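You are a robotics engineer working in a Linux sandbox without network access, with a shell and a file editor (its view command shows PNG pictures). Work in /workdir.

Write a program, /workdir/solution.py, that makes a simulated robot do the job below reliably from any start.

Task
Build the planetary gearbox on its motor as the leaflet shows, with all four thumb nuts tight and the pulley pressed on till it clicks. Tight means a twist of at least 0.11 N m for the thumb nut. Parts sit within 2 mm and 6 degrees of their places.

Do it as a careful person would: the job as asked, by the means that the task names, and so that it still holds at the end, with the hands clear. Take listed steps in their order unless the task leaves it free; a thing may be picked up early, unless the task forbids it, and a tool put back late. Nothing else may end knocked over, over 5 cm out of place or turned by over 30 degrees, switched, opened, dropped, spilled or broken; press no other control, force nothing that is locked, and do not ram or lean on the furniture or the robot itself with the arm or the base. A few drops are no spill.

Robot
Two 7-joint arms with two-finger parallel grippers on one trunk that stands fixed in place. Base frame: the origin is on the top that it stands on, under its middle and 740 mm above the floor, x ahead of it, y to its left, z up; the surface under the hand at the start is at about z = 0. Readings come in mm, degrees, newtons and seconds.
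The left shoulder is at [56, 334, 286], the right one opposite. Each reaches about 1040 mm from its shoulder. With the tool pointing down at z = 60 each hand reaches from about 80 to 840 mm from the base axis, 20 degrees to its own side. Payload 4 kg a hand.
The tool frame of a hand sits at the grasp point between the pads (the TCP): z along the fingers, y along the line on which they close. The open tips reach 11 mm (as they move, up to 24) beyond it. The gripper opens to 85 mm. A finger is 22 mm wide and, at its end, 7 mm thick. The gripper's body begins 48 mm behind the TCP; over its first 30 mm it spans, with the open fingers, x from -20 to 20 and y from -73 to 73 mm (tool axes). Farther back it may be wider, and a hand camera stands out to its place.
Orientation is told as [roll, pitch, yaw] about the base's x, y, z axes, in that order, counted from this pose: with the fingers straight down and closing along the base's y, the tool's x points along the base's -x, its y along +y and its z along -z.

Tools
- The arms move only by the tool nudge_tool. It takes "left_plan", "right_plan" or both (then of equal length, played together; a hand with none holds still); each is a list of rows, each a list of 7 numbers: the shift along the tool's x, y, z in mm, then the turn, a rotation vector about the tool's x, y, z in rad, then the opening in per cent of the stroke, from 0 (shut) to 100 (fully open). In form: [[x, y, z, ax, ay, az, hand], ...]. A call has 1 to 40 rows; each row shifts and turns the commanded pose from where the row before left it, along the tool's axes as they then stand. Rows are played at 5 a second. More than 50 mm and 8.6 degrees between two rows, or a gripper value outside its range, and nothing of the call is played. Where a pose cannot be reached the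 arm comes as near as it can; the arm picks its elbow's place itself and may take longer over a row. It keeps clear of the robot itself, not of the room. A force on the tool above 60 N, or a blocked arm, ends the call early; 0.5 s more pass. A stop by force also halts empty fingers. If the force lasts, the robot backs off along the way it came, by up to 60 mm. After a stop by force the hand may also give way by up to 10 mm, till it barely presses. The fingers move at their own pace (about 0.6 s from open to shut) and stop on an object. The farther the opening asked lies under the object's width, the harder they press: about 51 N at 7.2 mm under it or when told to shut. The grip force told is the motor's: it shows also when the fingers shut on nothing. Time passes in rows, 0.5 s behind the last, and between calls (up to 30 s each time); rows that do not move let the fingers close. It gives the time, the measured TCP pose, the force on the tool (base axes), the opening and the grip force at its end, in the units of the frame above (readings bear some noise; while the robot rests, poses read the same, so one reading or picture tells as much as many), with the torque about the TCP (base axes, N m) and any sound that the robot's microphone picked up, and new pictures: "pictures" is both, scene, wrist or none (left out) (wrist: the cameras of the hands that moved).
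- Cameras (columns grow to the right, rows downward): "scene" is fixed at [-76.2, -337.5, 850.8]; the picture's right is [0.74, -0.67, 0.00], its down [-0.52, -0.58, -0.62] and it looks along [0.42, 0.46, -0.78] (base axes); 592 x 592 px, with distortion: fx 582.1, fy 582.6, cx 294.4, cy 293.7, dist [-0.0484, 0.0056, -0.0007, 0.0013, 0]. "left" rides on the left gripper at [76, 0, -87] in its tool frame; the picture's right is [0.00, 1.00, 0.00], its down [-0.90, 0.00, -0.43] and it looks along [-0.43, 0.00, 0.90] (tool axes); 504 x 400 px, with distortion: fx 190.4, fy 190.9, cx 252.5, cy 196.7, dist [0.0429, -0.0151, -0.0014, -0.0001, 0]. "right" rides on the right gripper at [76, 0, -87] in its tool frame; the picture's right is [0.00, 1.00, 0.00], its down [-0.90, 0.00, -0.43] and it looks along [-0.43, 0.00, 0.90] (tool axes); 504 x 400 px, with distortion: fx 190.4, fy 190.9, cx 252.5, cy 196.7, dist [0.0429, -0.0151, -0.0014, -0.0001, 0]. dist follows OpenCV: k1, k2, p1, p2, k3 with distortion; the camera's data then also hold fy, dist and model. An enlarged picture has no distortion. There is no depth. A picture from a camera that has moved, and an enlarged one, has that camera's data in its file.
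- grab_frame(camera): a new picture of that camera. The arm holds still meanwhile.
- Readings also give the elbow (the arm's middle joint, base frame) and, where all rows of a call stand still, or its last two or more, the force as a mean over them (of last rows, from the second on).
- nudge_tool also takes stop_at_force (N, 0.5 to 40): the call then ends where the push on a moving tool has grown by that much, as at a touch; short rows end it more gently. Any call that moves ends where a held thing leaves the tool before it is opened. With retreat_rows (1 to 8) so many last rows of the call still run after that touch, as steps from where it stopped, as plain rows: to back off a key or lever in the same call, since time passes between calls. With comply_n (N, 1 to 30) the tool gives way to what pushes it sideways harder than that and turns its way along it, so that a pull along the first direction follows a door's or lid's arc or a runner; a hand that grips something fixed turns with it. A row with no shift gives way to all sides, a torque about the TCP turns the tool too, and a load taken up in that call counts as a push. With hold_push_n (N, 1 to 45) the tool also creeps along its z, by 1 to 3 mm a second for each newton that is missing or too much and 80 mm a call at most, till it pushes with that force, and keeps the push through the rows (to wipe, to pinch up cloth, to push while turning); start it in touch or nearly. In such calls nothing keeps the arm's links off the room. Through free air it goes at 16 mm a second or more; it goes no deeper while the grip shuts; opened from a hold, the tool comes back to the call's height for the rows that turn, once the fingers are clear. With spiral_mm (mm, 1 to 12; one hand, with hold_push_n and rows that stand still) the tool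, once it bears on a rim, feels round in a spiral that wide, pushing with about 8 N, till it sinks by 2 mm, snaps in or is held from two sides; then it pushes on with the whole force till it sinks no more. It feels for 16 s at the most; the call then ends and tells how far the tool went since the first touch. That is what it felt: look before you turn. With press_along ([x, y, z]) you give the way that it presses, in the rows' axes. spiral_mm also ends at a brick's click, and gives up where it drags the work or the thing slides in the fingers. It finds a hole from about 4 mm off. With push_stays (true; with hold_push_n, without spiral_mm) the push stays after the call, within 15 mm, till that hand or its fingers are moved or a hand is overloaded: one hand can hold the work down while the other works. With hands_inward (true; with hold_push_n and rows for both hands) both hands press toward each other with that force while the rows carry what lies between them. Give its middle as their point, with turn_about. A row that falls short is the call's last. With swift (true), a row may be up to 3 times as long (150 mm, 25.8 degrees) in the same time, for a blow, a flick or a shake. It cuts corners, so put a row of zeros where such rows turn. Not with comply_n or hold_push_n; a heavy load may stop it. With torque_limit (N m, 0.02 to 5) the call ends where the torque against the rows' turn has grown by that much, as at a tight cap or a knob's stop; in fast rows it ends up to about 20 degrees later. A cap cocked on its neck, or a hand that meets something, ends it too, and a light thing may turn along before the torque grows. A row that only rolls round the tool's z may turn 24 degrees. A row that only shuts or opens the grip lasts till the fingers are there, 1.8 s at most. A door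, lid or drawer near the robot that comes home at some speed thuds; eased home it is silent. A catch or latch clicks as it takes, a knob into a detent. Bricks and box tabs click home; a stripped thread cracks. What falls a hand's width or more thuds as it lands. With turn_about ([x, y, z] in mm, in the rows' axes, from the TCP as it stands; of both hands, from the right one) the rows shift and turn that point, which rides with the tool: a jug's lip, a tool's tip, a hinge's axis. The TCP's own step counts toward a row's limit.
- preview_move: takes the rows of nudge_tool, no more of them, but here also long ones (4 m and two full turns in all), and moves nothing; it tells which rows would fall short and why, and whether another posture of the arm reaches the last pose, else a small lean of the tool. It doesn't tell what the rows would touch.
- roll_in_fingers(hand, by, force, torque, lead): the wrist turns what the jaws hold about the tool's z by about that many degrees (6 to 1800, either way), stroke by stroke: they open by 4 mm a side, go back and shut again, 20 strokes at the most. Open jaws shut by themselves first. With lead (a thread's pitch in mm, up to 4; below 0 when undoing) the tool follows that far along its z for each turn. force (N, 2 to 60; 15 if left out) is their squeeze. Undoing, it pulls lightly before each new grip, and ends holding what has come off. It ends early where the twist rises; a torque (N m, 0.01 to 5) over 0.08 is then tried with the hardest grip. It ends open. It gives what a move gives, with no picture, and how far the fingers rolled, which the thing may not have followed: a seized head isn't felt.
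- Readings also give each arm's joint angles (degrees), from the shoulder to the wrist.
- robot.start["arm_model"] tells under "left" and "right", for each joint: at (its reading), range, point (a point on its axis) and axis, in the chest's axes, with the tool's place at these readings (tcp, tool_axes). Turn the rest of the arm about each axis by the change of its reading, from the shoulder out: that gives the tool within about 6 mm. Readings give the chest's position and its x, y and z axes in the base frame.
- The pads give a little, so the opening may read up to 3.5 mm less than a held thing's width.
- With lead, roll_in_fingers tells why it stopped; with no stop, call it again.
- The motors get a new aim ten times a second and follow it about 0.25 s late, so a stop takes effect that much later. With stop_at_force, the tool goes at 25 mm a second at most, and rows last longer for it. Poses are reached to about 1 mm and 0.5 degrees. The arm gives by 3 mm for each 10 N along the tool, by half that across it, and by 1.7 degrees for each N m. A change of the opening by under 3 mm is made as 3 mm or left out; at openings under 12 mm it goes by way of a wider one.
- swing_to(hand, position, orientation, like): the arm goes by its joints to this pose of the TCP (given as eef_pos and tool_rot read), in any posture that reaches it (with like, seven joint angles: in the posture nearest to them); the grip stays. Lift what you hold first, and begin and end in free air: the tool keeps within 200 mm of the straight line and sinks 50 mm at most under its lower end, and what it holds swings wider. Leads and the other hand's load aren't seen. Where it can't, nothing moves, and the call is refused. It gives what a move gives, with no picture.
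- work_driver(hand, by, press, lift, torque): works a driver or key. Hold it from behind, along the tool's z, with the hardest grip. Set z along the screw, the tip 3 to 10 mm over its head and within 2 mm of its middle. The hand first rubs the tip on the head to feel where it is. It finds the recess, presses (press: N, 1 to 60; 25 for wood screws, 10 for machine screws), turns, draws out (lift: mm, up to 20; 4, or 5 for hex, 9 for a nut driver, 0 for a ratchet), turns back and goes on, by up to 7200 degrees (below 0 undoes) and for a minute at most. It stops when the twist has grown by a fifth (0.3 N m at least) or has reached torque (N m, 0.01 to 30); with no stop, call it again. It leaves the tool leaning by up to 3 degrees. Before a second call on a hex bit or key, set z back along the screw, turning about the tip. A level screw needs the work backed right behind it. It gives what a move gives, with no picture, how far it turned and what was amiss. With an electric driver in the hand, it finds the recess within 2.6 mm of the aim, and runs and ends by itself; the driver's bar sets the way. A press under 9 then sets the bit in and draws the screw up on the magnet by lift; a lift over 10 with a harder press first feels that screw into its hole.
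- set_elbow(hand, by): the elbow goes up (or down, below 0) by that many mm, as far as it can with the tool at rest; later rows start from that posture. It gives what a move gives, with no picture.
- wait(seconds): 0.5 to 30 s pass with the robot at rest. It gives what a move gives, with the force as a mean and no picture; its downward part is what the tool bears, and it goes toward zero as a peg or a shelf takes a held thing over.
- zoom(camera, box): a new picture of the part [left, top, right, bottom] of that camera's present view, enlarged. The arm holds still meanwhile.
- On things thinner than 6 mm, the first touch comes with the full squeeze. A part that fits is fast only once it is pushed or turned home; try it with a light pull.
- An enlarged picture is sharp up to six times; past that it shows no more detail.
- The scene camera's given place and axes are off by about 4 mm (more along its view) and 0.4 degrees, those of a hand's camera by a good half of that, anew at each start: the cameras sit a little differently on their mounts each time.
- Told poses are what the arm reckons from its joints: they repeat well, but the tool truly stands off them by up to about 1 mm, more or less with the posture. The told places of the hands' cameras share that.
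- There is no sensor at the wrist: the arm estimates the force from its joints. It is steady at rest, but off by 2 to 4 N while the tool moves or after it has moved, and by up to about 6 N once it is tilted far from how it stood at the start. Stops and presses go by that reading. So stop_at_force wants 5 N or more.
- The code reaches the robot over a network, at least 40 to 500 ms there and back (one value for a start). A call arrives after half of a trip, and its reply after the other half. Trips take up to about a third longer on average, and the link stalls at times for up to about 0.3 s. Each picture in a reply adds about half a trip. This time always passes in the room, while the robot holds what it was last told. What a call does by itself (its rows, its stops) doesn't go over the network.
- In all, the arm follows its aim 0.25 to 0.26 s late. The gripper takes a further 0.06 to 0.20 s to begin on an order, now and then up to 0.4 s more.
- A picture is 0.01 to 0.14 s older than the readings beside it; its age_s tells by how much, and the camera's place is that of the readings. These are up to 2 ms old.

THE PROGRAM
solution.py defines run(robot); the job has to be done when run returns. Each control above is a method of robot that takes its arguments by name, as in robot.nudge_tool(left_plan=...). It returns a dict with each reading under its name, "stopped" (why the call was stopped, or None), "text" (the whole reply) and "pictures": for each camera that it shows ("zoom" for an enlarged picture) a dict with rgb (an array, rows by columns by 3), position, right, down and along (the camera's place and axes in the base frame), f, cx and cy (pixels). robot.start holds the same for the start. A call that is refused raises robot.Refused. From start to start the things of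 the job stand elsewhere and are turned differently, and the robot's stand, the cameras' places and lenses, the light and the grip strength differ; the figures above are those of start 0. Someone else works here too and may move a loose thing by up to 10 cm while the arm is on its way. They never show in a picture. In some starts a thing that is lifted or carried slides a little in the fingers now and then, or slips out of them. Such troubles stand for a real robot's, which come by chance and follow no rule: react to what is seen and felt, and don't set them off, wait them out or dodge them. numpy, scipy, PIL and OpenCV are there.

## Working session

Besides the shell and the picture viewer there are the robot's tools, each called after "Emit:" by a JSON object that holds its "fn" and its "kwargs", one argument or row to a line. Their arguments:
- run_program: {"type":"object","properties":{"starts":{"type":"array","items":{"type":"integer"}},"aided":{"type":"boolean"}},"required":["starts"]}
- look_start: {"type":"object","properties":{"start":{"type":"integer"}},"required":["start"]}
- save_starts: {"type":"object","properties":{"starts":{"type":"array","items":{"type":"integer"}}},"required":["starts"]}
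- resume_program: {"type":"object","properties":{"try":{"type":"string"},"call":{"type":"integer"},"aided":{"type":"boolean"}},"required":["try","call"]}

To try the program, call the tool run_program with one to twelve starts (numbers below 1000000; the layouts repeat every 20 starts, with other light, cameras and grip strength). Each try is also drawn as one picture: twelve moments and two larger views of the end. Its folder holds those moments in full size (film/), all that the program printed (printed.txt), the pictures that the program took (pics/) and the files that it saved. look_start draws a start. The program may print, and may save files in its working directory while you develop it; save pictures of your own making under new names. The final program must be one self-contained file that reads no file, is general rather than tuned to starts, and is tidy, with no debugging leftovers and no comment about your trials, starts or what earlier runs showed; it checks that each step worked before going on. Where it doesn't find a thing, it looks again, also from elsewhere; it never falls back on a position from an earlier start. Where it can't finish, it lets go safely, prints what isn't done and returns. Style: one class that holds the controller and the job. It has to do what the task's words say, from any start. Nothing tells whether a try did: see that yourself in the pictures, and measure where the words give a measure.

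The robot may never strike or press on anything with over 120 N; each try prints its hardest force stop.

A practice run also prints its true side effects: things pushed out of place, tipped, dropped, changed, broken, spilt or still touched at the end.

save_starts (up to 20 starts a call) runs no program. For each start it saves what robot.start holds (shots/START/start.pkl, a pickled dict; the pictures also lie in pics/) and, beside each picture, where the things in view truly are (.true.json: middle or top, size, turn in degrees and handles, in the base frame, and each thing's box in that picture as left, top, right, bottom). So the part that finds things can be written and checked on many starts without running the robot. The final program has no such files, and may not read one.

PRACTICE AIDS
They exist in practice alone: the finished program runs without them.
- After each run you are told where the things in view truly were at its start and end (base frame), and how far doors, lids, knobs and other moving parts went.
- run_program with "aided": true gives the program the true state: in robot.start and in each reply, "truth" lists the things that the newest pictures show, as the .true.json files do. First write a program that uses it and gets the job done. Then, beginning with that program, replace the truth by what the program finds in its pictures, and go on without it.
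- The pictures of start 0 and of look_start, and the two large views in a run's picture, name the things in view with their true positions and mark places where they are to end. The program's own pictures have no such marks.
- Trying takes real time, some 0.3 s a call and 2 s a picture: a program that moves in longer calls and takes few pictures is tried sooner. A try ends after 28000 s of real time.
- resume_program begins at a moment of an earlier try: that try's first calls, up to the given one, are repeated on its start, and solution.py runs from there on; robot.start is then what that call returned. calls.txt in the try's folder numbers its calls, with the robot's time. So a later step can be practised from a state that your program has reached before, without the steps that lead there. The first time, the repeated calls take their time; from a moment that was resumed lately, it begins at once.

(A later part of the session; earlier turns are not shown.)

```bash
cd /workdir/dev; cat src/3_look.py
```

```text
    # ------------------------------------------------------------------ looking

    @staticmethod
    def camera_pose(picture):
        axes = np.c_[picture["right"], picture["down"], picture["along"]]
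        return Record(R=Rotation.from_matrix(axes).as_matrix(), t=np.array(picture["position"], float))

    def zoom(self, hand, box):
        picture = self.robot.zoom(camera=hand, box=[int(round(side)) for side in box])["pictures"]["zoom"]
        camera, told = self.camera[hand], self.camera_pose(picture)
        view = self.make_view(picture["rgb"], told.R, told.t, picture["f"], (picture["cx"], picture["cy"]))
        camera.looks += 1
        camera.t = camera.t + (self.within(self.tool(hand), told).t - camera.t) / camera.looks
        view.fingers, view.wood = self.fingers(hand), self.table_tone(view.rgb, camera.wood)
        if camera.wood is None:
            camera.wood = view.wood
        view.told, view.tool = told, Record(R=told.R @ camera.R.T, t=told.t - told.R @ camera.R.T @ camera.t)
        return self.mount(view, camera.error)

    @staticmethod
    def mount(view, error):
        """Corrects a view for how its camera sits off the told place."""
        view.t = view.told.t + view.told.R @ error[:3]
        view.R = view.told.R @ Rotation.from_rotvec(error[3:]).as_matrix()
        return view

    def look(self, hand, point, radius):
        """An enlarged picture of what lies within a radius of a point."""
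        camera = self.onto(self.tool(hand), self.camera[hand])
        half = camera.f * radius / max(50, (point - camera.t) @ camera.R[:, 2])
        half = np.clip(half, 33, 195) * np.array([504 / 396, 1])
        middle = np.clip(self.project(camera, point), half, camera.size - half)
        return self.zoom(hand, [*(middle - half), *(middle + half)])

    def assembly(self, hand):
        motor = self.motor_for.get(hand, self.motor)
        return [motor] + [self.onto(motor, part) for part in self.built]

    def survey(self, hand, x, y, tilt):
        """A plan of one side of the table from high up, or None."""
        if not self.travel(hand, Record(R=self.pointing(0, tilt), t=np.array([x, y * SIDE[hand], 380.0]))):
            return None
        boxes = [[248, 0, 456, 163], [52, 0, 260, 163]][::SIDE[hand]] + [[248, 135, 416, 267], [92, 135, 260, 267]]
        views = [self.zoom(hand, box) for box in boxes]          # first the one that surely shows the wood
        middle = self.aim[hand].t[:2] + [7 * tilt, 0]
        plan = self.from_above(views, middle - [350, 450], middle + [280, 450], 1)
        self.map_room(plan)
        if tilt:                                                 # a part may have lodged in the gap at the wall
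            plan.open = cv2.dilate(plan.open.astype(np.uint8), disc(GAP + 10)) > 0
        return plan

    def map_room(self, plan):
        """Adds a plan to the map of where nothing tall stands."""
        cells = np.stack(np.meshgrid(MAP_X, MAP_Y, 0, indexing="ij"), -1)[:, :, 0]
        pixels = self.project(plan, cells).astype(np.float32)
        self.open_map |= cv2.remap(plan.open.astype(np.uint8), pixels, None, cv2.INTER_NEAREST) > 0
        free = self.open_map.copy()                              # by the robot, only walls bound the room
        free[MAP_X < 170] = free[abs(MAP_X - 200) < 70].any(0) | (abs(MAP_Y) < 390)
        free[MAP_X > FAR - 50] = np.logical_and.accumulate(free[MAP_X > FAR - 50])
        if self.motor:
            free |= self.behind(cells) > DEPTH - MAP_CELL
        self.room = MAP_CELL * (ndimage.distance_transform_edt(free) - ndimage.distance_transform_edt(~free))

    def survey_both(self, outlook):
        """Plans of both sides of the table, beginning with the hand that is at work."""
        plans = [self.survey(hand, *outlook) for hand in sorted(SIDE, key=lambda hand: hand != self.working)]
        return [plan for plan in plans if plan]

    def take_stock(self):
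        """Surveys the table with both hands for the parts, and sets the motor's frame, its x away from the robot."""
        hands, found = sorted(SIDE, key=lambda hand: SIDE[hand] * self.tool(hand).t[1]), []
        for hand in hands:
            self.rise(hand, 390)
        for hand in hands:
            self.park(hand)
        for outlook in OUTLOOKS[:-1]:
            for plan in self.survey_both(outlook):
                found += self.detect(plan)
            self.loose = []
            for thing in sorted(found, key=lambda fit: KINDS[fit.kind].least - fit.merit):
                if all(np.linalg.norm((thing.t - other.t)[:2]) > 15 for other in self.loose):
                    self.loose.append(thing)
            if not any(map(self.missing, KINDS)):
                break
        motors = [thing for thing in self.loose if thing.kind == "motor"]
        if not motors:
            raise RuntimeError("the motor is nowhere to be seen")
        self.motor = Record(kind="motor", R=turn("z", wrap(yaw_of(motors[0].R), 180)), t=motors[0].t)
        self.loose = [thing for thing in self.loose if thing.kind != "motor"]
        self.fixed = [Record(kind="stand", R=np.eye(3), t=thing.t * [1, 1, 0])
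                      for thing in self.loose if thing.kind == "bearing"]

    def missing(self, name):
        return sum(thing.kind == name for thing in self.loose + self.built) < KINDS[name].count

    def strays(self):
        """The loose parts that lie on the gearbox."""
        return [thing for thing in self.loose if thing.t[2] > 40]

    def calibrate(self, hand):
        """Looks at the motor from several sides and solves for its place and the camera's mount."""
        outward = np.degrees(np.arctan2(self.motor.t[1] - 330 * SIDE[hand], self.motor.t[0] - 60))
        motor, views = Record(kind="motor", R=self.motor.R, t=self.motor.t), []
        for side, height in ((-130, CRUISE), (-45, 145), (45, CRUISE), (130, 145)):
            pose = Record(R=self.pointing(outward + side), t=np.r_[motor.t[:2] - polar(12, outward + side), height])
            if self.travel(hand, pose) and (height == CRUISE or self.move(hand, pose)):
                view = self.look(hand, motor.t + 55 * UP, 58)
                view.motor = self.refine([view], self.search([view], [motor], reach=15), rise=3)
                views.append(view)
        views = [view for view in views if view.motor.score > .25]
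        if len(views) < 3:
            raise RuntimeError("the motor cannot be made out from nearby")
        motor.t = np.mean([view.motor.t for view in views], 0) * [1, 1, 0]
        solved, sigma = np.zeros(10), np.array([20, 20, .3, .1, 3, 3, 3, .005, .005, .005])
        for i, reach in enumerate((3, 3, 8, 6, 4, 3, 3, 2, 2)):
            rows = []
            for view in views:
                points, offsets, weights, slopes = self.match_edges(view, view.motor if i < 2 else motor, (), reach)
                if i < 2:
                    here = self.within(view.motor, Record(R=np.eye(3), t=points)).t @ motor.R.T + motor.t
                    offsets, points = offsets + ((points - here) * slopes).sum(1), here
                rows.append(np.c_[slopes, np.cross(points - motor.t, slopes)[:, 2], -slopes @ view.told.R,
                                  -np.cross(points - view.t, slopes) @ view.told.R, offsets, weights])
            rows = np.concatenate(rows)
            step = self.solve(rows[:, :10], rows[:, 10], rows[:, 11], 99 if i < 2 else reach, solved, sigma)
            solved += step
            motor.t, motor.R = motor.t + step[:3], turn("z", np.degrees(step[3])) @ motor.R
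            for view in views:
                before = Record(R=view.R, t=view.t)
                self.mount(view, solved[4:])
                view.motor = self.onto(view, self.within(before, view.motor))
        self.camera[hand].error, self.motor_for[hand] = solved[4:], motor

    def viewpoints(self, hand, point):
        """Poses of the tool, all round a point, from which its camera has a slanting view of it."""
        heading = np.degrees(np.arctan2(point[1] - 330 * SIDE[hand], point[0] - 60))
        hand_points, blocks, poses = self.hand_points(85, 85), self.surroundings(hand), []
        for side in range(0, 360, 30):
            for turned in (0, -60, 60, -120, 120):
                eye, R = point[:2] + polar(120 - point[2] / 2, heading + side), self.pointing(heading + turned)
                pose = Record(R=R, t=np.r_[eye - (R @ self.camera[hand].t)[:2], max(150, point[2] + 90)])
                camera = self.onto(pose, self.camera[hand])
                across, down = (self.project(camera, point) - camera.centre) / camera.f
                if abs(across) < .9 and -.75 < down < (.05 if abs(across) < .6 else .6) \
                        and self.room_at(pose.t[None])[0] > 110 and self.cost(hand, pose, hand_points, blocks) < 4 \
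                        and (point[2] > 50 or not self.hides(self.motor, point[None], camera.t)[0]):
                    poses.append(pose)
                    break
        return poses

    def circle(self, point, radius):
        """Pictures of a point from up to three sides, by the hand that can see it best."""
        poses = {hand: self.viewpoints(hand, point) for hand in SIDE}
        hand = max(SIDE, key=lambda hand: len(poses[hand]) + 2.5 * (hand == self.working))
        poses = [poses[hand][i] for i in sorted({len(poses[hand]) * k // 3 for k in range(3)}) if poses[hand]]
        return [self.look(hand, point, radius) for pose in poses if self.travel(hand, pose) and self.move(hand, pose)]

    def tint(self, view, name):
        """Where a picture has a part's colour."""
        return self.tinted(self.tones(cv2.blur(view.rgb, (3, 3))) - view.wood, name).astype(np.uint8)

    def colour_share(self, view, tint, thing):
        body = self.silhouette(view, thing)
        return tint[body].sum() / max(1, body.sum())

    def possible(self, part):
        """Whether a part can be where it seems to be: not sunk into the gearbox, nor in the place of one like it."""
        motor, *built = self.assembly(self.working)
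        solid = self.blocks([motor] + built * (part.kind in ("nut", "pulley")), grounded=False)
        return (self.distance(self.outline(part), solid) < -2.6).mean() < .08 \
            and all(np.linalg.norm(self.middle(part) - self.middle(other)) > 12
                    for other in self.loose + built if other.kind == part.kind)

    def examine(self, name, point, reach):
        """Looks from several sides for a part that may lie any way up near a point, on the table or the gearbox."""
        views = self.circle(point, KINDS[name].radius + reach + 10)
        if len(views) < 2:
            return None
        others = self.assembly(self.working)
        alone = self.distance(point[None] * [1, 1, 0], self.blocks(others + self.loose + self.fixed))[0] > reach + 8
        levels = range(98, 70 - 2 * int(KINDS[name].radius), -14) if point[2] > 50 else (0,) if alone else (0, 10)
        if self.behind(point) > DEPTH:
            levels = 0, -8
        for view in views:
            view.tint = self.tint(view, name)
            view.weight = np.float32(.2) + cv2.dilate(view.tint, disc(4))
            for other in others:
                for pixel in np.rint(self.edges(view, other, others)[1]).astype(int).tolist():
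                    cv2.circle(view.tensor, pixel, 2, (0, 0, 0), -1)
        fits = self.tumble(views, name, point * [1, 1, 0], others, reach, levels, 15)
        for fit in fits:
            fit.share = self.possible(fit) * np.mean([self.colour_share(view, view.tint, fit) for view in views])
        part = max(fits, key=lambda fit: fit.support * min(fit.share, .4))
        part.merit = part.score * part.share
        self.note("examine", name, point, "found", self.middle(part), tilt_of(part.R), yaw_of(part.R), part.score, part.merit, [view.n for view in views])
        if part.score < .25 or part.merit < .1:
            return None
        if tilt_of(part.R) < 6:
            part.R = turn("z", yaw_of(part.R))
        return part

    def hiding_places(self, name):
        """Points where a missing part may be, each with the reach to search round it; the likeliest first."""
        spot, around, gearbox = self.lost_at, self.motor.t, (self.motor.t + 80 * UP, 34)
        if spot is not None:
            if np.linalg.norm((spot - self.motor.t)[:2]) < 70 and spot[2] > 50:
                yield gearbox
            view, around = self.look(self.working, spot * [1, 1, 0], 130), (spot + self.motor.t) / 2
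            for point in self.traces([self.from_above([view], spot[:2] - 170, spot[:2] + 170, .6)], name, spot):
                yield point, 12
        for outlook in OUTLOOKS:
            for point in self.traces(self.survey_both(outlook), name, around):
                yield point, 15
            if outlook == OUTLOOKS[0]:
                for angle in range(0, 360, 90):
                    yield self.motor.t + self.motor.R @ np.r_[polar(45, angle), 10], 30
                yield gearbox

    def hunt(self, name):
        """Searches till a missing part is seen for sure; if it never is, the best guess is given a try."""
        searched, guesses = [], []
        if self.working:
            self.rise(self.working, step=10)
            self.grip(self.working, 85)
        for point, reach in self.hiding_places(name):
            if point[0] > FAR and not self.open_map[MAP_X > FAR + 120].any():      # the room there is not yet mapped
                self.survey_both(OUTLOOKS[-1])
            if reach > 15 or sum(np.linalg.norm(point - other) < 8 for other in searched) < 2:
                searched.append(point)
                part = self.examine(name, point, reach)
                if part and part.score > SURE:
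                    self.loose.append(part)
                    break
                if part and sum(np.linalg.norm(self.middle(part) - other) < 15 for other in self.guessed) < 2:
                    guesses.append(part)
        else:
            if guesses:
                self.loose.append(max(guesses, key=lambda part: part.score))
                self.guessed.append(self.middle(self.loose[-1]))
        self.lost_at = None

    def forget(self, part):
        """Strikes a part off the list, as it is no longer where it was."""
        self.loose, self.lost_at = [thing for thing in self.loose if thing is not part], self.middle(part)

    def check(self, hand, part, reach):
        """Takes a close look at a loose part; tells whether it lies about where and as it was thought to."""
        kind = KINDS[part.kind]
        view = self.look(hand, self.middle(part), kind.radius + reach + 12)
        fit = self.locate(view, part, self.assembly(hand), reach, rise=.1, lean=.01 if tilt_of(part.R) < 1 else 2)
        tint = self.colour_share(view, self.tint(view, part.kind), fit)
        self.note("check", part.kind, fit.t, yaw_of(fit.R), fit.score, tint)
        if fit.score < (.36 if tilt_of(part.R) < 1 and part.t[2] < 20 else .22) or tint < .1:
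            return False
        spin = wrap(yaw_of(part.R.T @ fit.R), kind.period or 360) - yaw_of(part.R.T @ fit.R)
        part.R, part.t = fit.R @ turn("z", spin), fit.t
        return True

    def check_hold(self, hand):
        """Measures how the part sits in the fingers."""
        radius = max(KINDS[self.held.kind].radius + 14, 40)
        view = self.look(hand, self.middle(self.onto(self.tool(hand), self.held)), radius)
        tool = view.tool
        part = self.onto(tool, self.held)
        fit = self.refine([view], self.search([view], [part], reach=4), shift=2, rise=.2, lean=.5, spin=5)
        self.note("hold", part.kind, "moved", (fit.t - part.t) @ tool.R, "tilt", tilt_of(fit.R), "spin", yaw_of(fit.R @ part.R.T), fit.score)
        fit = self.within(tool, fit)
        self.held.R, self.held.t = fit.R, fit.t * [1, 0, 1]

    def view_gearbox(self, hand):
        """A picture of the gearbox, and the motor as it shows there."""
        motor, *built = self.assembly(hand)
        view = self.look(hand, motor.t + 75 * UP, 52)
        return view, self.refine([view], motor, built, shift=.5, rise=.1, spin=.3, reaches=(4, 3, 2))

    def inspect(self, hand, goal):
        """Where a part that should sit at a goal truly is, in the motor's frame; it may be stuck higher up."""
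        (view, motor), kind = self.view_gearbox(hand), KINDS[goal.kind]
        others, fits = self.assembly(hand), []
        for height in np.arange(goal.t[2], FITS[goal.kind].entry + 4, 6):
            part = self.raised(self.onto(motor, goal), height - goal.t[2])
            found = self.search([view], self.spun(part) if kind.period < 90 else [part], others, 3)
            ray = found.t + kind.face[1] * UP - view.t
            found.t = found.t + ray * ((part.t - found.t)[:2] @ ray[:2]) / (ray[:2] @ ray[:2] + 20)
            fits.append(self.within(motor, self.refine([view], found, others, shift=.5, rise=2, lean=1.5)))
        self.note("   fits", [(round(float(fit.t[2]), 1), round(float(fit.score), 2)) for fit in fits])
        return max(fits, key=lambda fit: fit.score)

    def measure(self, part, spins=(0,)):
        """Measures afresh the place and turn of a part that is built in, and returns the picture."""
        view, motor = self.view_gearbox(self.working)
        others = [motor] + [self.onto(motor, other) for other in self.built if other is not part] + self.strays()
        trials = [self.onto(motor, Record(kind=part.kind, R=turn("z", spin) @ part.R, t=part.t)) for spin in spins]
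        fits = [self.refine([view], trial, others, shift=.7, rise=.05, spin=4) for trial in trials]
        fit = self.within(motor, max(fits, key=lambda fit: fit.score + .04 * (fit is fits[0])))
        self.note("measure", part.kind, fit.t, yaw_of(fit.R), fit.score)
        part.shows = fit.score > .38
        if part.shows:
            part.R, part.t = fit.R, fit.t
        return view, motor

    def tooth_phase(self, ring):
        """The direction of one of the ring gear's teeth, from the stripes that they make."""
        (view, motor), angles = self.measure(ring), np.arange(0, 360, 1.0)
        circle = (np.c_[polar(24.8, angles), np.full(360, 16.5)] + ring.t) @ motor.R.T + motor.t
        pixels = self.project(view, circle).astype(np.float32)
        shade = cv2.remap(self.tones(view.rgb)[..., 2], pixels[None, :, 0], pixels[None, :, 1], cv2.INTER_LINEAR)[0]
        stripes = np.clip(shade - ndimage.uniform_filter1d(shade, 11, mode="wrap"), -.2, .2)
        wave = (stripes * np.exp(33j * np.radians(angles))).mean()
        self.note("ring teeth", np.degrees(np.angle(wave)) / 33, abs(wave))
        return np.degrees(np.angle(wave)) / 33
```

```bash
cd /workdir/dev; cat src/1_motion.py; cat mk.py x14.py
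```

```text
class Gearbox:
    """Controller and job: finds the parts, then takes and seats them one by one."""

    def __init__(self, robot):
        self.robot, self.reply = robot, robot.start
        self.models = {name: self.make_model(bodies) for name, bodies in SHAPES.items()}
        self.aim = {hand: self.tool(hand) for hand in SIDE}
        self.opening = {hand: min(85, self.reply[hand + "_width"]) for hand in SIDE}
        self.camera = {}
        for hand in SIDE:
            picture = self.reply["pictures"][hand]
            self.camera[hand] = Record(**vars(self.within(self.tool(hand), self.camera_pose(picture))),
                                       f=picture["f"], centre=np.array([picture["cx"], picture["cy"]]),
                                       size=np.array(picture["rgb"].shape[1::-1]), error=np.zeros(6), looks=1,
                                       wood=None)
        self.motor = None               # as the survey saw it
        self.motor_for = {}             # as each hand reckons it
        self.loose, self.fixed = [], []
        self.built = []                 # in the motor's frame
        self.held = None                # in the frame of the working hand
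        self.working = None
        self.lost_at = None             # where a part was last missed
        self.guessed = []               # where a missing part was thought to lie
        self.clicked = False
        self.felt = False               # whether the last part was felt to go home
        self.tooth = 0                  # the direction of one of the ring gear's teeth
        self.open_map = np.zeros((len(MAP_X), len(MAP_Y)), bool)
        self.room = None

    def note(self, *words):
        print(*words)

    # ------------------------------------------------------------------ poses and moves

    @staticmethod
    def onto(frame, thing):
        """A thing's pose, given in a frame, in that frame's parent."""
        return Record(**{**vars(thing), "R": frame.R @ thing.R, "t": frame.t + frame.R @ thing.t})

    @staticmethod
    def within(frame, thing):
        return Record(**{**vars(thing), "R": frame.R.T @ thing.R, "t": (thing.t - frame.t) @ frame.R})

    @staticmethod
    def raised(pose, by):
        return Record(**{**vars(pose), "t": pose.t + by * UP})

    @staticmethod
    def pointing(heading, tilt=0):
        """The tool's axes, fingers down, with its camera toward a heading and tilted up."""
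        return turn("z", heading) @ np.diag([1.0, -1, -1]) @ turn("y", tilt)

    @staticmethod
    def tip(width):
        """How far the finger tips reach beyond the TCP at an opening."""
        return np.sqrt(57.15 ** 2 - (width / 2 - 5.7) ** 2) - 32.9

    @staticmethod
    def middle(thing):
        return thing.t + thing.R[:, 2] * KINDS[thing.kind].height / 2

    def outline(self, thing):
        return self.models[thing.kind].points @ thing.R.T + thing.t

    def resting(self, name, R, spot):
        """A part that is turned by R and lies on a spot, with its middle above that."""
        part = Record(kind=name, R=R, t=np.zeros(3))
        part.t = spot - np.r_[self.middle(part)[:2], self.outline(part)[:, 2].min()]
        return part

    def tool(self, hand):
        return Record(R=turn("xyz", self.reply[hand + "_tool_rot"]) @ DOWN, t=np.array(self.reply[hand + "_eef_pos"]))

    def fingers(self, hand):
        width = self.reply[hand + "_width"]
        return [self.onto(self.tool(hand), Record(kind="finger", R=np.diag([-side, side, -1.0]),
                                                  t=np.array([0, side * width / 2, self.tip(width)])))
                for side in (1, -1)]

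    @staticmethod
    def joints(hand, pose):
        """Joint angles for a pose with the elbow straight above the arm's line, or None."""
        side, upper, fore = SIDE[hand], 420.8, 314.4
        wrist = pose.t - 309.5 * pose.R[:, 2] - [60, 330 * side, 286]
        span = np.linalg.norm(wrist)
        bend = (span ** 2 - upper ** 2 - fore ** 2) / (2 * upper * fore)
        if abs(bend) > 1:
            return None
        elbow, swing = np.arccos(bend), np.degrees(np.arctan2(wrist[1], wrist[0]))
        shoulder = np.degrees(np.arccos(wrist[2] / span) - np.arctan2(fore * np.sin(elbow), upper + fore * bend))
        forearm = turn("z", swing) @ turn("y", shoulder + np.degrees(elbow))
        rest = forearm.T @ pose.R @ turn("z", 180)
        a, b, c = np.degrees([np.arctan2(rest[1, 2], rest[0, 2]), np.arccos(np.clip(rest[2, 2], -1, 1)),
                              np.arctan2(rest[2, 1], -rest[2, 0])])
        return np.array([-side * swing, shoulder, 0, np.degrees(elbow), side * a, b, side * c])

    def rows(self, hand, pose, step):
        """Rows that lead straight from the commanded pose to another."""
        start = self.aim[hand]
        twist = Rotation.from_matrix(start.R.T @ pose.R).as_rotvec()
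        n = int(max(1, np.ceil(np.linalg.norm(pose.t - start.t) / step), np.ceil(np.linalg.norm(twist) / .1)))
        return [[*map(float, (pose.t - start.t) / n @ start.R @ Rotation.from_rotvec(twist * i / n).as_matrix()),
                 *map(float, twist / n), self.opening[hand] / .85] for i in range(n)]

    def arrived(self, hand, pose):
        """Tells whether a move ended at its pose; breaks off where the held part is gone."""
        reached = not self.reply["stopped"] and np.linalg.norm(self.tool(hand).t - pose.t) < 35
        self.aim[hand] = pose if reached else self.tool(hand)
        self.clicked |= "snap" in self.reply.get("heard", "")
        if self.held and hand == self.working and self.reply[hand + "_width"] < self.held.width - 3.5:
            self.held, self.lost_at = None, self.tool(hand).t
            self.note("LOST", self.lost_at)
            raise InterruptedError("the part has left the fingers")
        return reached

    def move(self, hand, pose, step=25, **options):
        """Goes straight to a pose, and tells whether it got there."""
        start, rows = self.aim[hand], self.rows(hand, pose, step)
        for i in range(0, len(rows), 40):
            self.reply = self.robot.nudge_tool(**{hand + "_plan": rows[i:i + 40]}, **options)
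            if self.reply["stopped"]:
                break
        reached = self.arrived(hand, pose)
        if "row's line" in (self.reply["stopped"] or ""):       # after a touch the command stays on its line
            way = pose.t - start.t
            share = np.clip((self.aim[hand].t - start.t) @ way / (way @ way + 1e-9), 0, 1)
            twist = share * Rotation.from_matrix(start.R.T @ pose.R).as_rotvec()
            self.aim[hand] = Record(R=start.R @ Rotation.from_rotvec(twist).as_matrix(), t=start.t + share * way)
        return reached

    def grip(self, hand, opening):
        self.opening[hand] = float(np.clip(opening, 0, 85))
        self.reply = self.robot.nudge_tool(**{hand + "_plan": 2 * self.rows(hand, self.aim[hand], 1)})
        self.arrived(hand, self.aim[hand])
        return self.reply[hand + "_width"]

    def rise(self, hand, height=CRUISE, **options):
        """Straight up to a height, unless the tool is there already."""
        lack = height - self.aim[hand].t[2]
        return lack < 1 or self.move(hand, self.raised(self.aim[hand], lack), **options)

    def swing(self, hand, pose):
        """Goes by the joints to a pose in free air."""
        joints = self.joints(hand, pose)
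        if joints is None:
            return False
        try:
            self.reply = self.robot.swing_to(
                hand=hand, position=pose.t.tolist(), like=np.clip(joints, -175, 175).tolist(),
                orientation=Rotation.from_matrix(pose.R @ DOWN).as_euler("xyz", degrees=True).tolist())
        except self.robot.Refused:
            return False
        return self.arrived(hand, pose)

    def parking(self, hand):
        """The way into the parking place: straight back, so that the elbow does not swing outward."""
        return [Record(R=self.pointing(0), t=np.array([x, 325.0 * SIDE[hand], z])) for x, z in ((300, 400), (170, 450))]

    @staticmethod
    def gate(pose):
        """From where a far pose is reached in a straight line, past the leaflet."""
        return Record(R=pose.R, t=np.array([FAR - 50, pose.t[1], 300]))

    def clear(self, hand):
        """Lifts the tool to where it can swing freely."""
        self.rise(hand)
        if self.aim[hand].t[0] > FAR:
            self.move(hand, self.gate(self.aim[hand]))

    def park(self, hand):
        self.clear(hand)
        for pose in self.parking(hand):
            self.swing(hand, pose)
        self.working = None

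    def travel(self, hand, pose, height=CRUISE):
        """Brings the tool above a pose, with the other arm out of the way."""
        if self.working != hand:
            if self.working:
                self.park(self.working)
            self.working = hand
            self.swing(hand, self.parking(hand)[0])
        above = self.raised(pose, max(0, height - pose.t[2]))
        now = self.aim[hand]
        if np.linalg.norm((now.t - above.t)[:2]) < 15 and tilt_of(now.R.T @ pose.R) < 5 \
                and abs(yaw_of(now.R.T @ pose.R)) < 10:
            return self.move(hand, above)
        if above.t[0] > FAR:
            return self.travel(hand, self.gate(above)) and self.move(hand, above, stop_at_force=20)
        self.clear(hand)
        halfway = Record(R=self.pointing(-30 * SIDE[hand]), t=np.array([330.0, 150 * SIDE[hand], 300]))
        if self.swing(hand, above):
            return True
        return not self.reply["stopped"] and self.swing(hand, halfway) and self.swing(hand, above)

    # ------------------------------------------------------------------ room for the hand

    def hand_points(self, opening, width):
        """Points on the hand in the tool's frame, and how far each should keep from things."""
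        half, tip = opening / 2, self.tip(width)
        boxes = [((-11, 11), (half, half + 6.5), (tip - 38, tip), 2.8, 0),
                 ((-7.5, 7.5), (half + 6.5, half + 13.2), (tip - 44, tip - 6), 3.8, 0),
                 ((-20, 20), (half + 12, half + 31), (-60, tip - 44), 10, 2),
                 ((-20, 20), (0, 73), (-100, -60), 15, 4),
                 ((-54, 38), (0, 38), (-135, -82), 19, 4),
                 ((61, 105), (0, 22), (-121, -77), 15, 4),
                 ((-46, 80), (0, 46), (-172, -135), 25, 4),
                 ((-42, 42), (0, 42), (-350, -172), 30, 6)]
        points = []
        for *spans, step, margin in boxes:
            grid = np.stack(np.meshgrid(*(np.linspace(a, b, 1 + int(np.ceil((b - a) / step))) for a, b in spans)), -1)
            grid = grid.reshape(-1, 3)
            on_edge = np.isclose(grid[:, :, None], spans).any(2).sum(1) >= 2
            points.append(np.c_[grid, np.full(len(grid), margin)][on_edge | (grid[:, 2] == spans[2][1])])
        points = np.concatenate(points)
        points = np.r_[points, points * [1, -1, 1, 1]]
        return points[:, :3], points[:, 3]

    def blocks(self, things, grounded=True):
        """Upright blocks that bound some things: middle, half sizes, radius, bottom, top and yaw."""
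        blocks = []
        for thing in things:
            if upright(thing):
                blocks += [[*(thing.t + thing.R @ [x, y, 0])[:2], *sizes, *thing.t[2] + [bottom, top], yaw_of(thing.R)]
                           for x, y, *sizes, bottom, top in self.models[thing.kind].blocks]
            else:
                middle, points = self.middle(thing), self.outline(thing)
                radius = np.hypot(*(points - middle).T[:2]).max()
                blocks.append([*middle[:2], 99, 99, radius, points[:, 2].min(), points[:, 2].max(), 0])
        return np.array(blocks) - 999 * grounded * np.eye(8)[5]

    @staticmethod
    def robot_blocks(hand, margin):
        """The trunk, the arms' feet and the parked hand."""
        side = SIDE[hand]
        posts = [(0, 0, 46, 100), (45, 0, 27, 112), (-10, 0, 27, 140), (-35, 0, 22, 240), (-70, 0, 35, 900),
                 (60, 330 * side, 46, 330), (60, -330 * side, 46, 900), (170, -325 * side, 75, 900)]
        return np.array([[x, y, 999, 999, r + margin, -999, top + margin, 0] for x, y, r, top in posts])

    @staticmethod
    def distance(points, blocks, stretch=1):
        """Each point's distance from the nearest block, with heights stretched."""
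        x, y, half_x, half_y, radius, bottom, top, yaw = blocks.T
        dx, dy, z, (cos, sin) = points[:, :1] - x, points[:, 1:2] - y, points[:, 2:], polar(1, yaw).T
        level = np.maximum(abs(dx * cos + dy * sin) - half_x, abs(dy * cos - dx * sin) - half_y)
        level = np.maximum(level, np.hypot(dx, dy) - radius)
        return np.maximum(level, np.maximum(stretch * (z - top), bottom - z)).min(1)

    def behind(self, points):
        """How far points lie behind the motor."""
        return (points - self.motor.t) @ self.motor.R[:, 0]

    def room_at(self, points):
        """Each point's distance from the walls and from the leaflet, which leans back."""
        under = points[:, :2] - .5 * points[:, 2:] * self.motor.R[:2, 0]
        cells = np.rint((under - [MAP_X[0], MAP_Y[0]]) / MAP_CELL).astype(int)
        return np.minimum(self.room[tuple(np.clip(cells, 0, np.array(self.room.shape) - 1).T)],
                          DEPTH + GAP - self.behind(points))

    def clearance(self, pose, hand_points, blocks):
        """The least room that the hand has at a pose; among grounded blocks, also on its way down there."""
        points, margins = hand_points
        points = points @ pose.R.T + pose.t
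        reach = 120 + 5 * tilt_of(DOWN @ pose.R)
        near = blocks[np.linalg.norm(blocks[:, :2] - pose.t[:2], axis=1) - blocks[:, 4] < reach]
        stretch = np.where(margins > 0, 1, 6)[:, None]                      # finger tips may come low
        room = self.distance(points, near, stretch) if len(near) else np.full(len(points), 99.0)
        room = np.where(margins > 0, np.minimum(room, points[:, 2]), room)
        return (np.minimum(room, self.room_at(points)) - margins).min()

    def strain(self, hand, pose):
        """How awkward the arm is at a pose and above it; infinite where it cannot get there."""
        worst = 0
        for lift in (0, 45, max(0, CRUISE - pose.t[2])):
            joints = self.joints(hand, self.raised(pose, lift))
            if joints is None or (abs(joints) > [120, 120, 1, 142, 100, 113, 160]).any() or joints[3] < 25 \
                    or joints[5] < 10:
                return np.inf
            worst = max(worst, (joints[6] / 130) ** 4 + (max(0, joints[3] - 132) / 10) ** 2
                        + (max(0, 70 - joints[3]) / 25) ** 2 + (max(0, -joints[0] - 25) / 25) ** 2
                        + (max(0, joints[5] - 95) / 10) ** 2)
        return worst

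    def cost(self, hand, pose, hand_points, blocks):
        strain = self.strain(hand, pose)
        if strain == np.inf:
            return strain
        return strain + 12 * np.exp(-max(self.clearance(pose, hand_points, blocks), -20) / 2)
"""mk.py final | debug [extra.py] [state.pkl]"""
import sys,glob,base64,zlib,ast
s=''.join(open(f).read() for f in sorted(glob.glob('/workdir/dev/src/*.py')))
if sys.argv[1]!='final':
    s+=open('/workdir/dev/debug.py').read()
    for a in sys.argv[2:]:
        s+=f"\nSTATE={base64.b64encode(zlib.compress(open(a,'rb').read()))!r}\n" if a.endswith('.pkl') else open(a).read()
else:
    cut=set()
    for n in ast.walk(ast.parse(s)):
        if isinstance(n,ast.Expr) and isinstance(n.value,ast.Call) and getattr(n.value.func,'attr','')=='note': cut|=set(range(n.lineno,n.end_lineno+1))
        if isinstance(n,ast.FunctionDef) and n.name=='note': cut|=set(range(n.lineno,n.end_lineno+2))
    s=''.join(l for i,l in enumerate(s.splitlines(True),1) if i not in cut)
    assert 'note' not in s
compile(s,'solution.py','exec'); open('/workdir/solution.py','w').write(s); print(len(s.splitlines()),'lines')
def main(g):
    rng=np.random.default_rng(int(abs(g.reply['left_eef_pos'][0]*1000+g.reply['right_eef_pos'][1]*77)))
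    g.take_stock()
    for hand in SIDE: g.calibrate(hand)
    near=g.open_map.copy(),g.room.copy()
    g.survey_both(OUTLOOKS[-1]); far=g.open_map.copy(),g.room.copy()
    old=g.hiding_places
    def places(name):
        for point in g.traces(g.survey_both(OUTLOOKS[-1]), name, g.motor.t): yield point,15
        yield from old(name)
    g.hiding_places=places
    for name in ['nut']+list(rng.choice(['planet','sun','pulley','bearing','plate','carrier','cover','ring'],2,replace=False)):
        g.save(name); g.open_map,g.room=far[0].copy(),far[1]
        goal=Record(kind=name,R=np.eye(3),t=np.r_[{'nut':(24,24),'planet':(15.75,0)}.get(name,(0,0)),FITS[name].seat])
        def get():
            for _ in range(8):
                with suppress(InterruptedError): return g.fetch(goal)
                g.hunt(name)
        try:
            hand=get().hand; pts=g.hand_points(85,85); bl=g.surroundings(hand)
            for _ in range(3000):
                pose=Record(R=g.pointing(rng.uniform(-40,40),rng.uniform(0,40)),t=g.motor.t+g.motor.R@[rng.uniform(230,385),rng.uniform(-430,480),rng.uniform(60,110)])
                if g.cost(hand,pose,pts,bl)<3: break
            else: raise RuntimeError('no far pose')
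            if not (g.travel(hand,pose) and g.move(hand,pose)): raise RuntimeError('no way')
            g.held=None; g.grip(hand,85); g.note('DROP',name,'far',pose.t); g.clear(hand)
            g.open_map,g.room=near[0].copy(),near[1]; g.lost_at=None; g.hunt(name)
            if g.missing(name): raise RuntimeError('not found')
            g.loose[-1].merit=9
            hand=get().hand; g.note('GOT'); g.set_down(hand)
        except InterruptedError: g.hunt(name)
        except (RuntimeError,StopIteration) as e:
            g.note('RuntimeError:',e)
            if g.held: g.set_down(g.working)
    g.withdraw()
```

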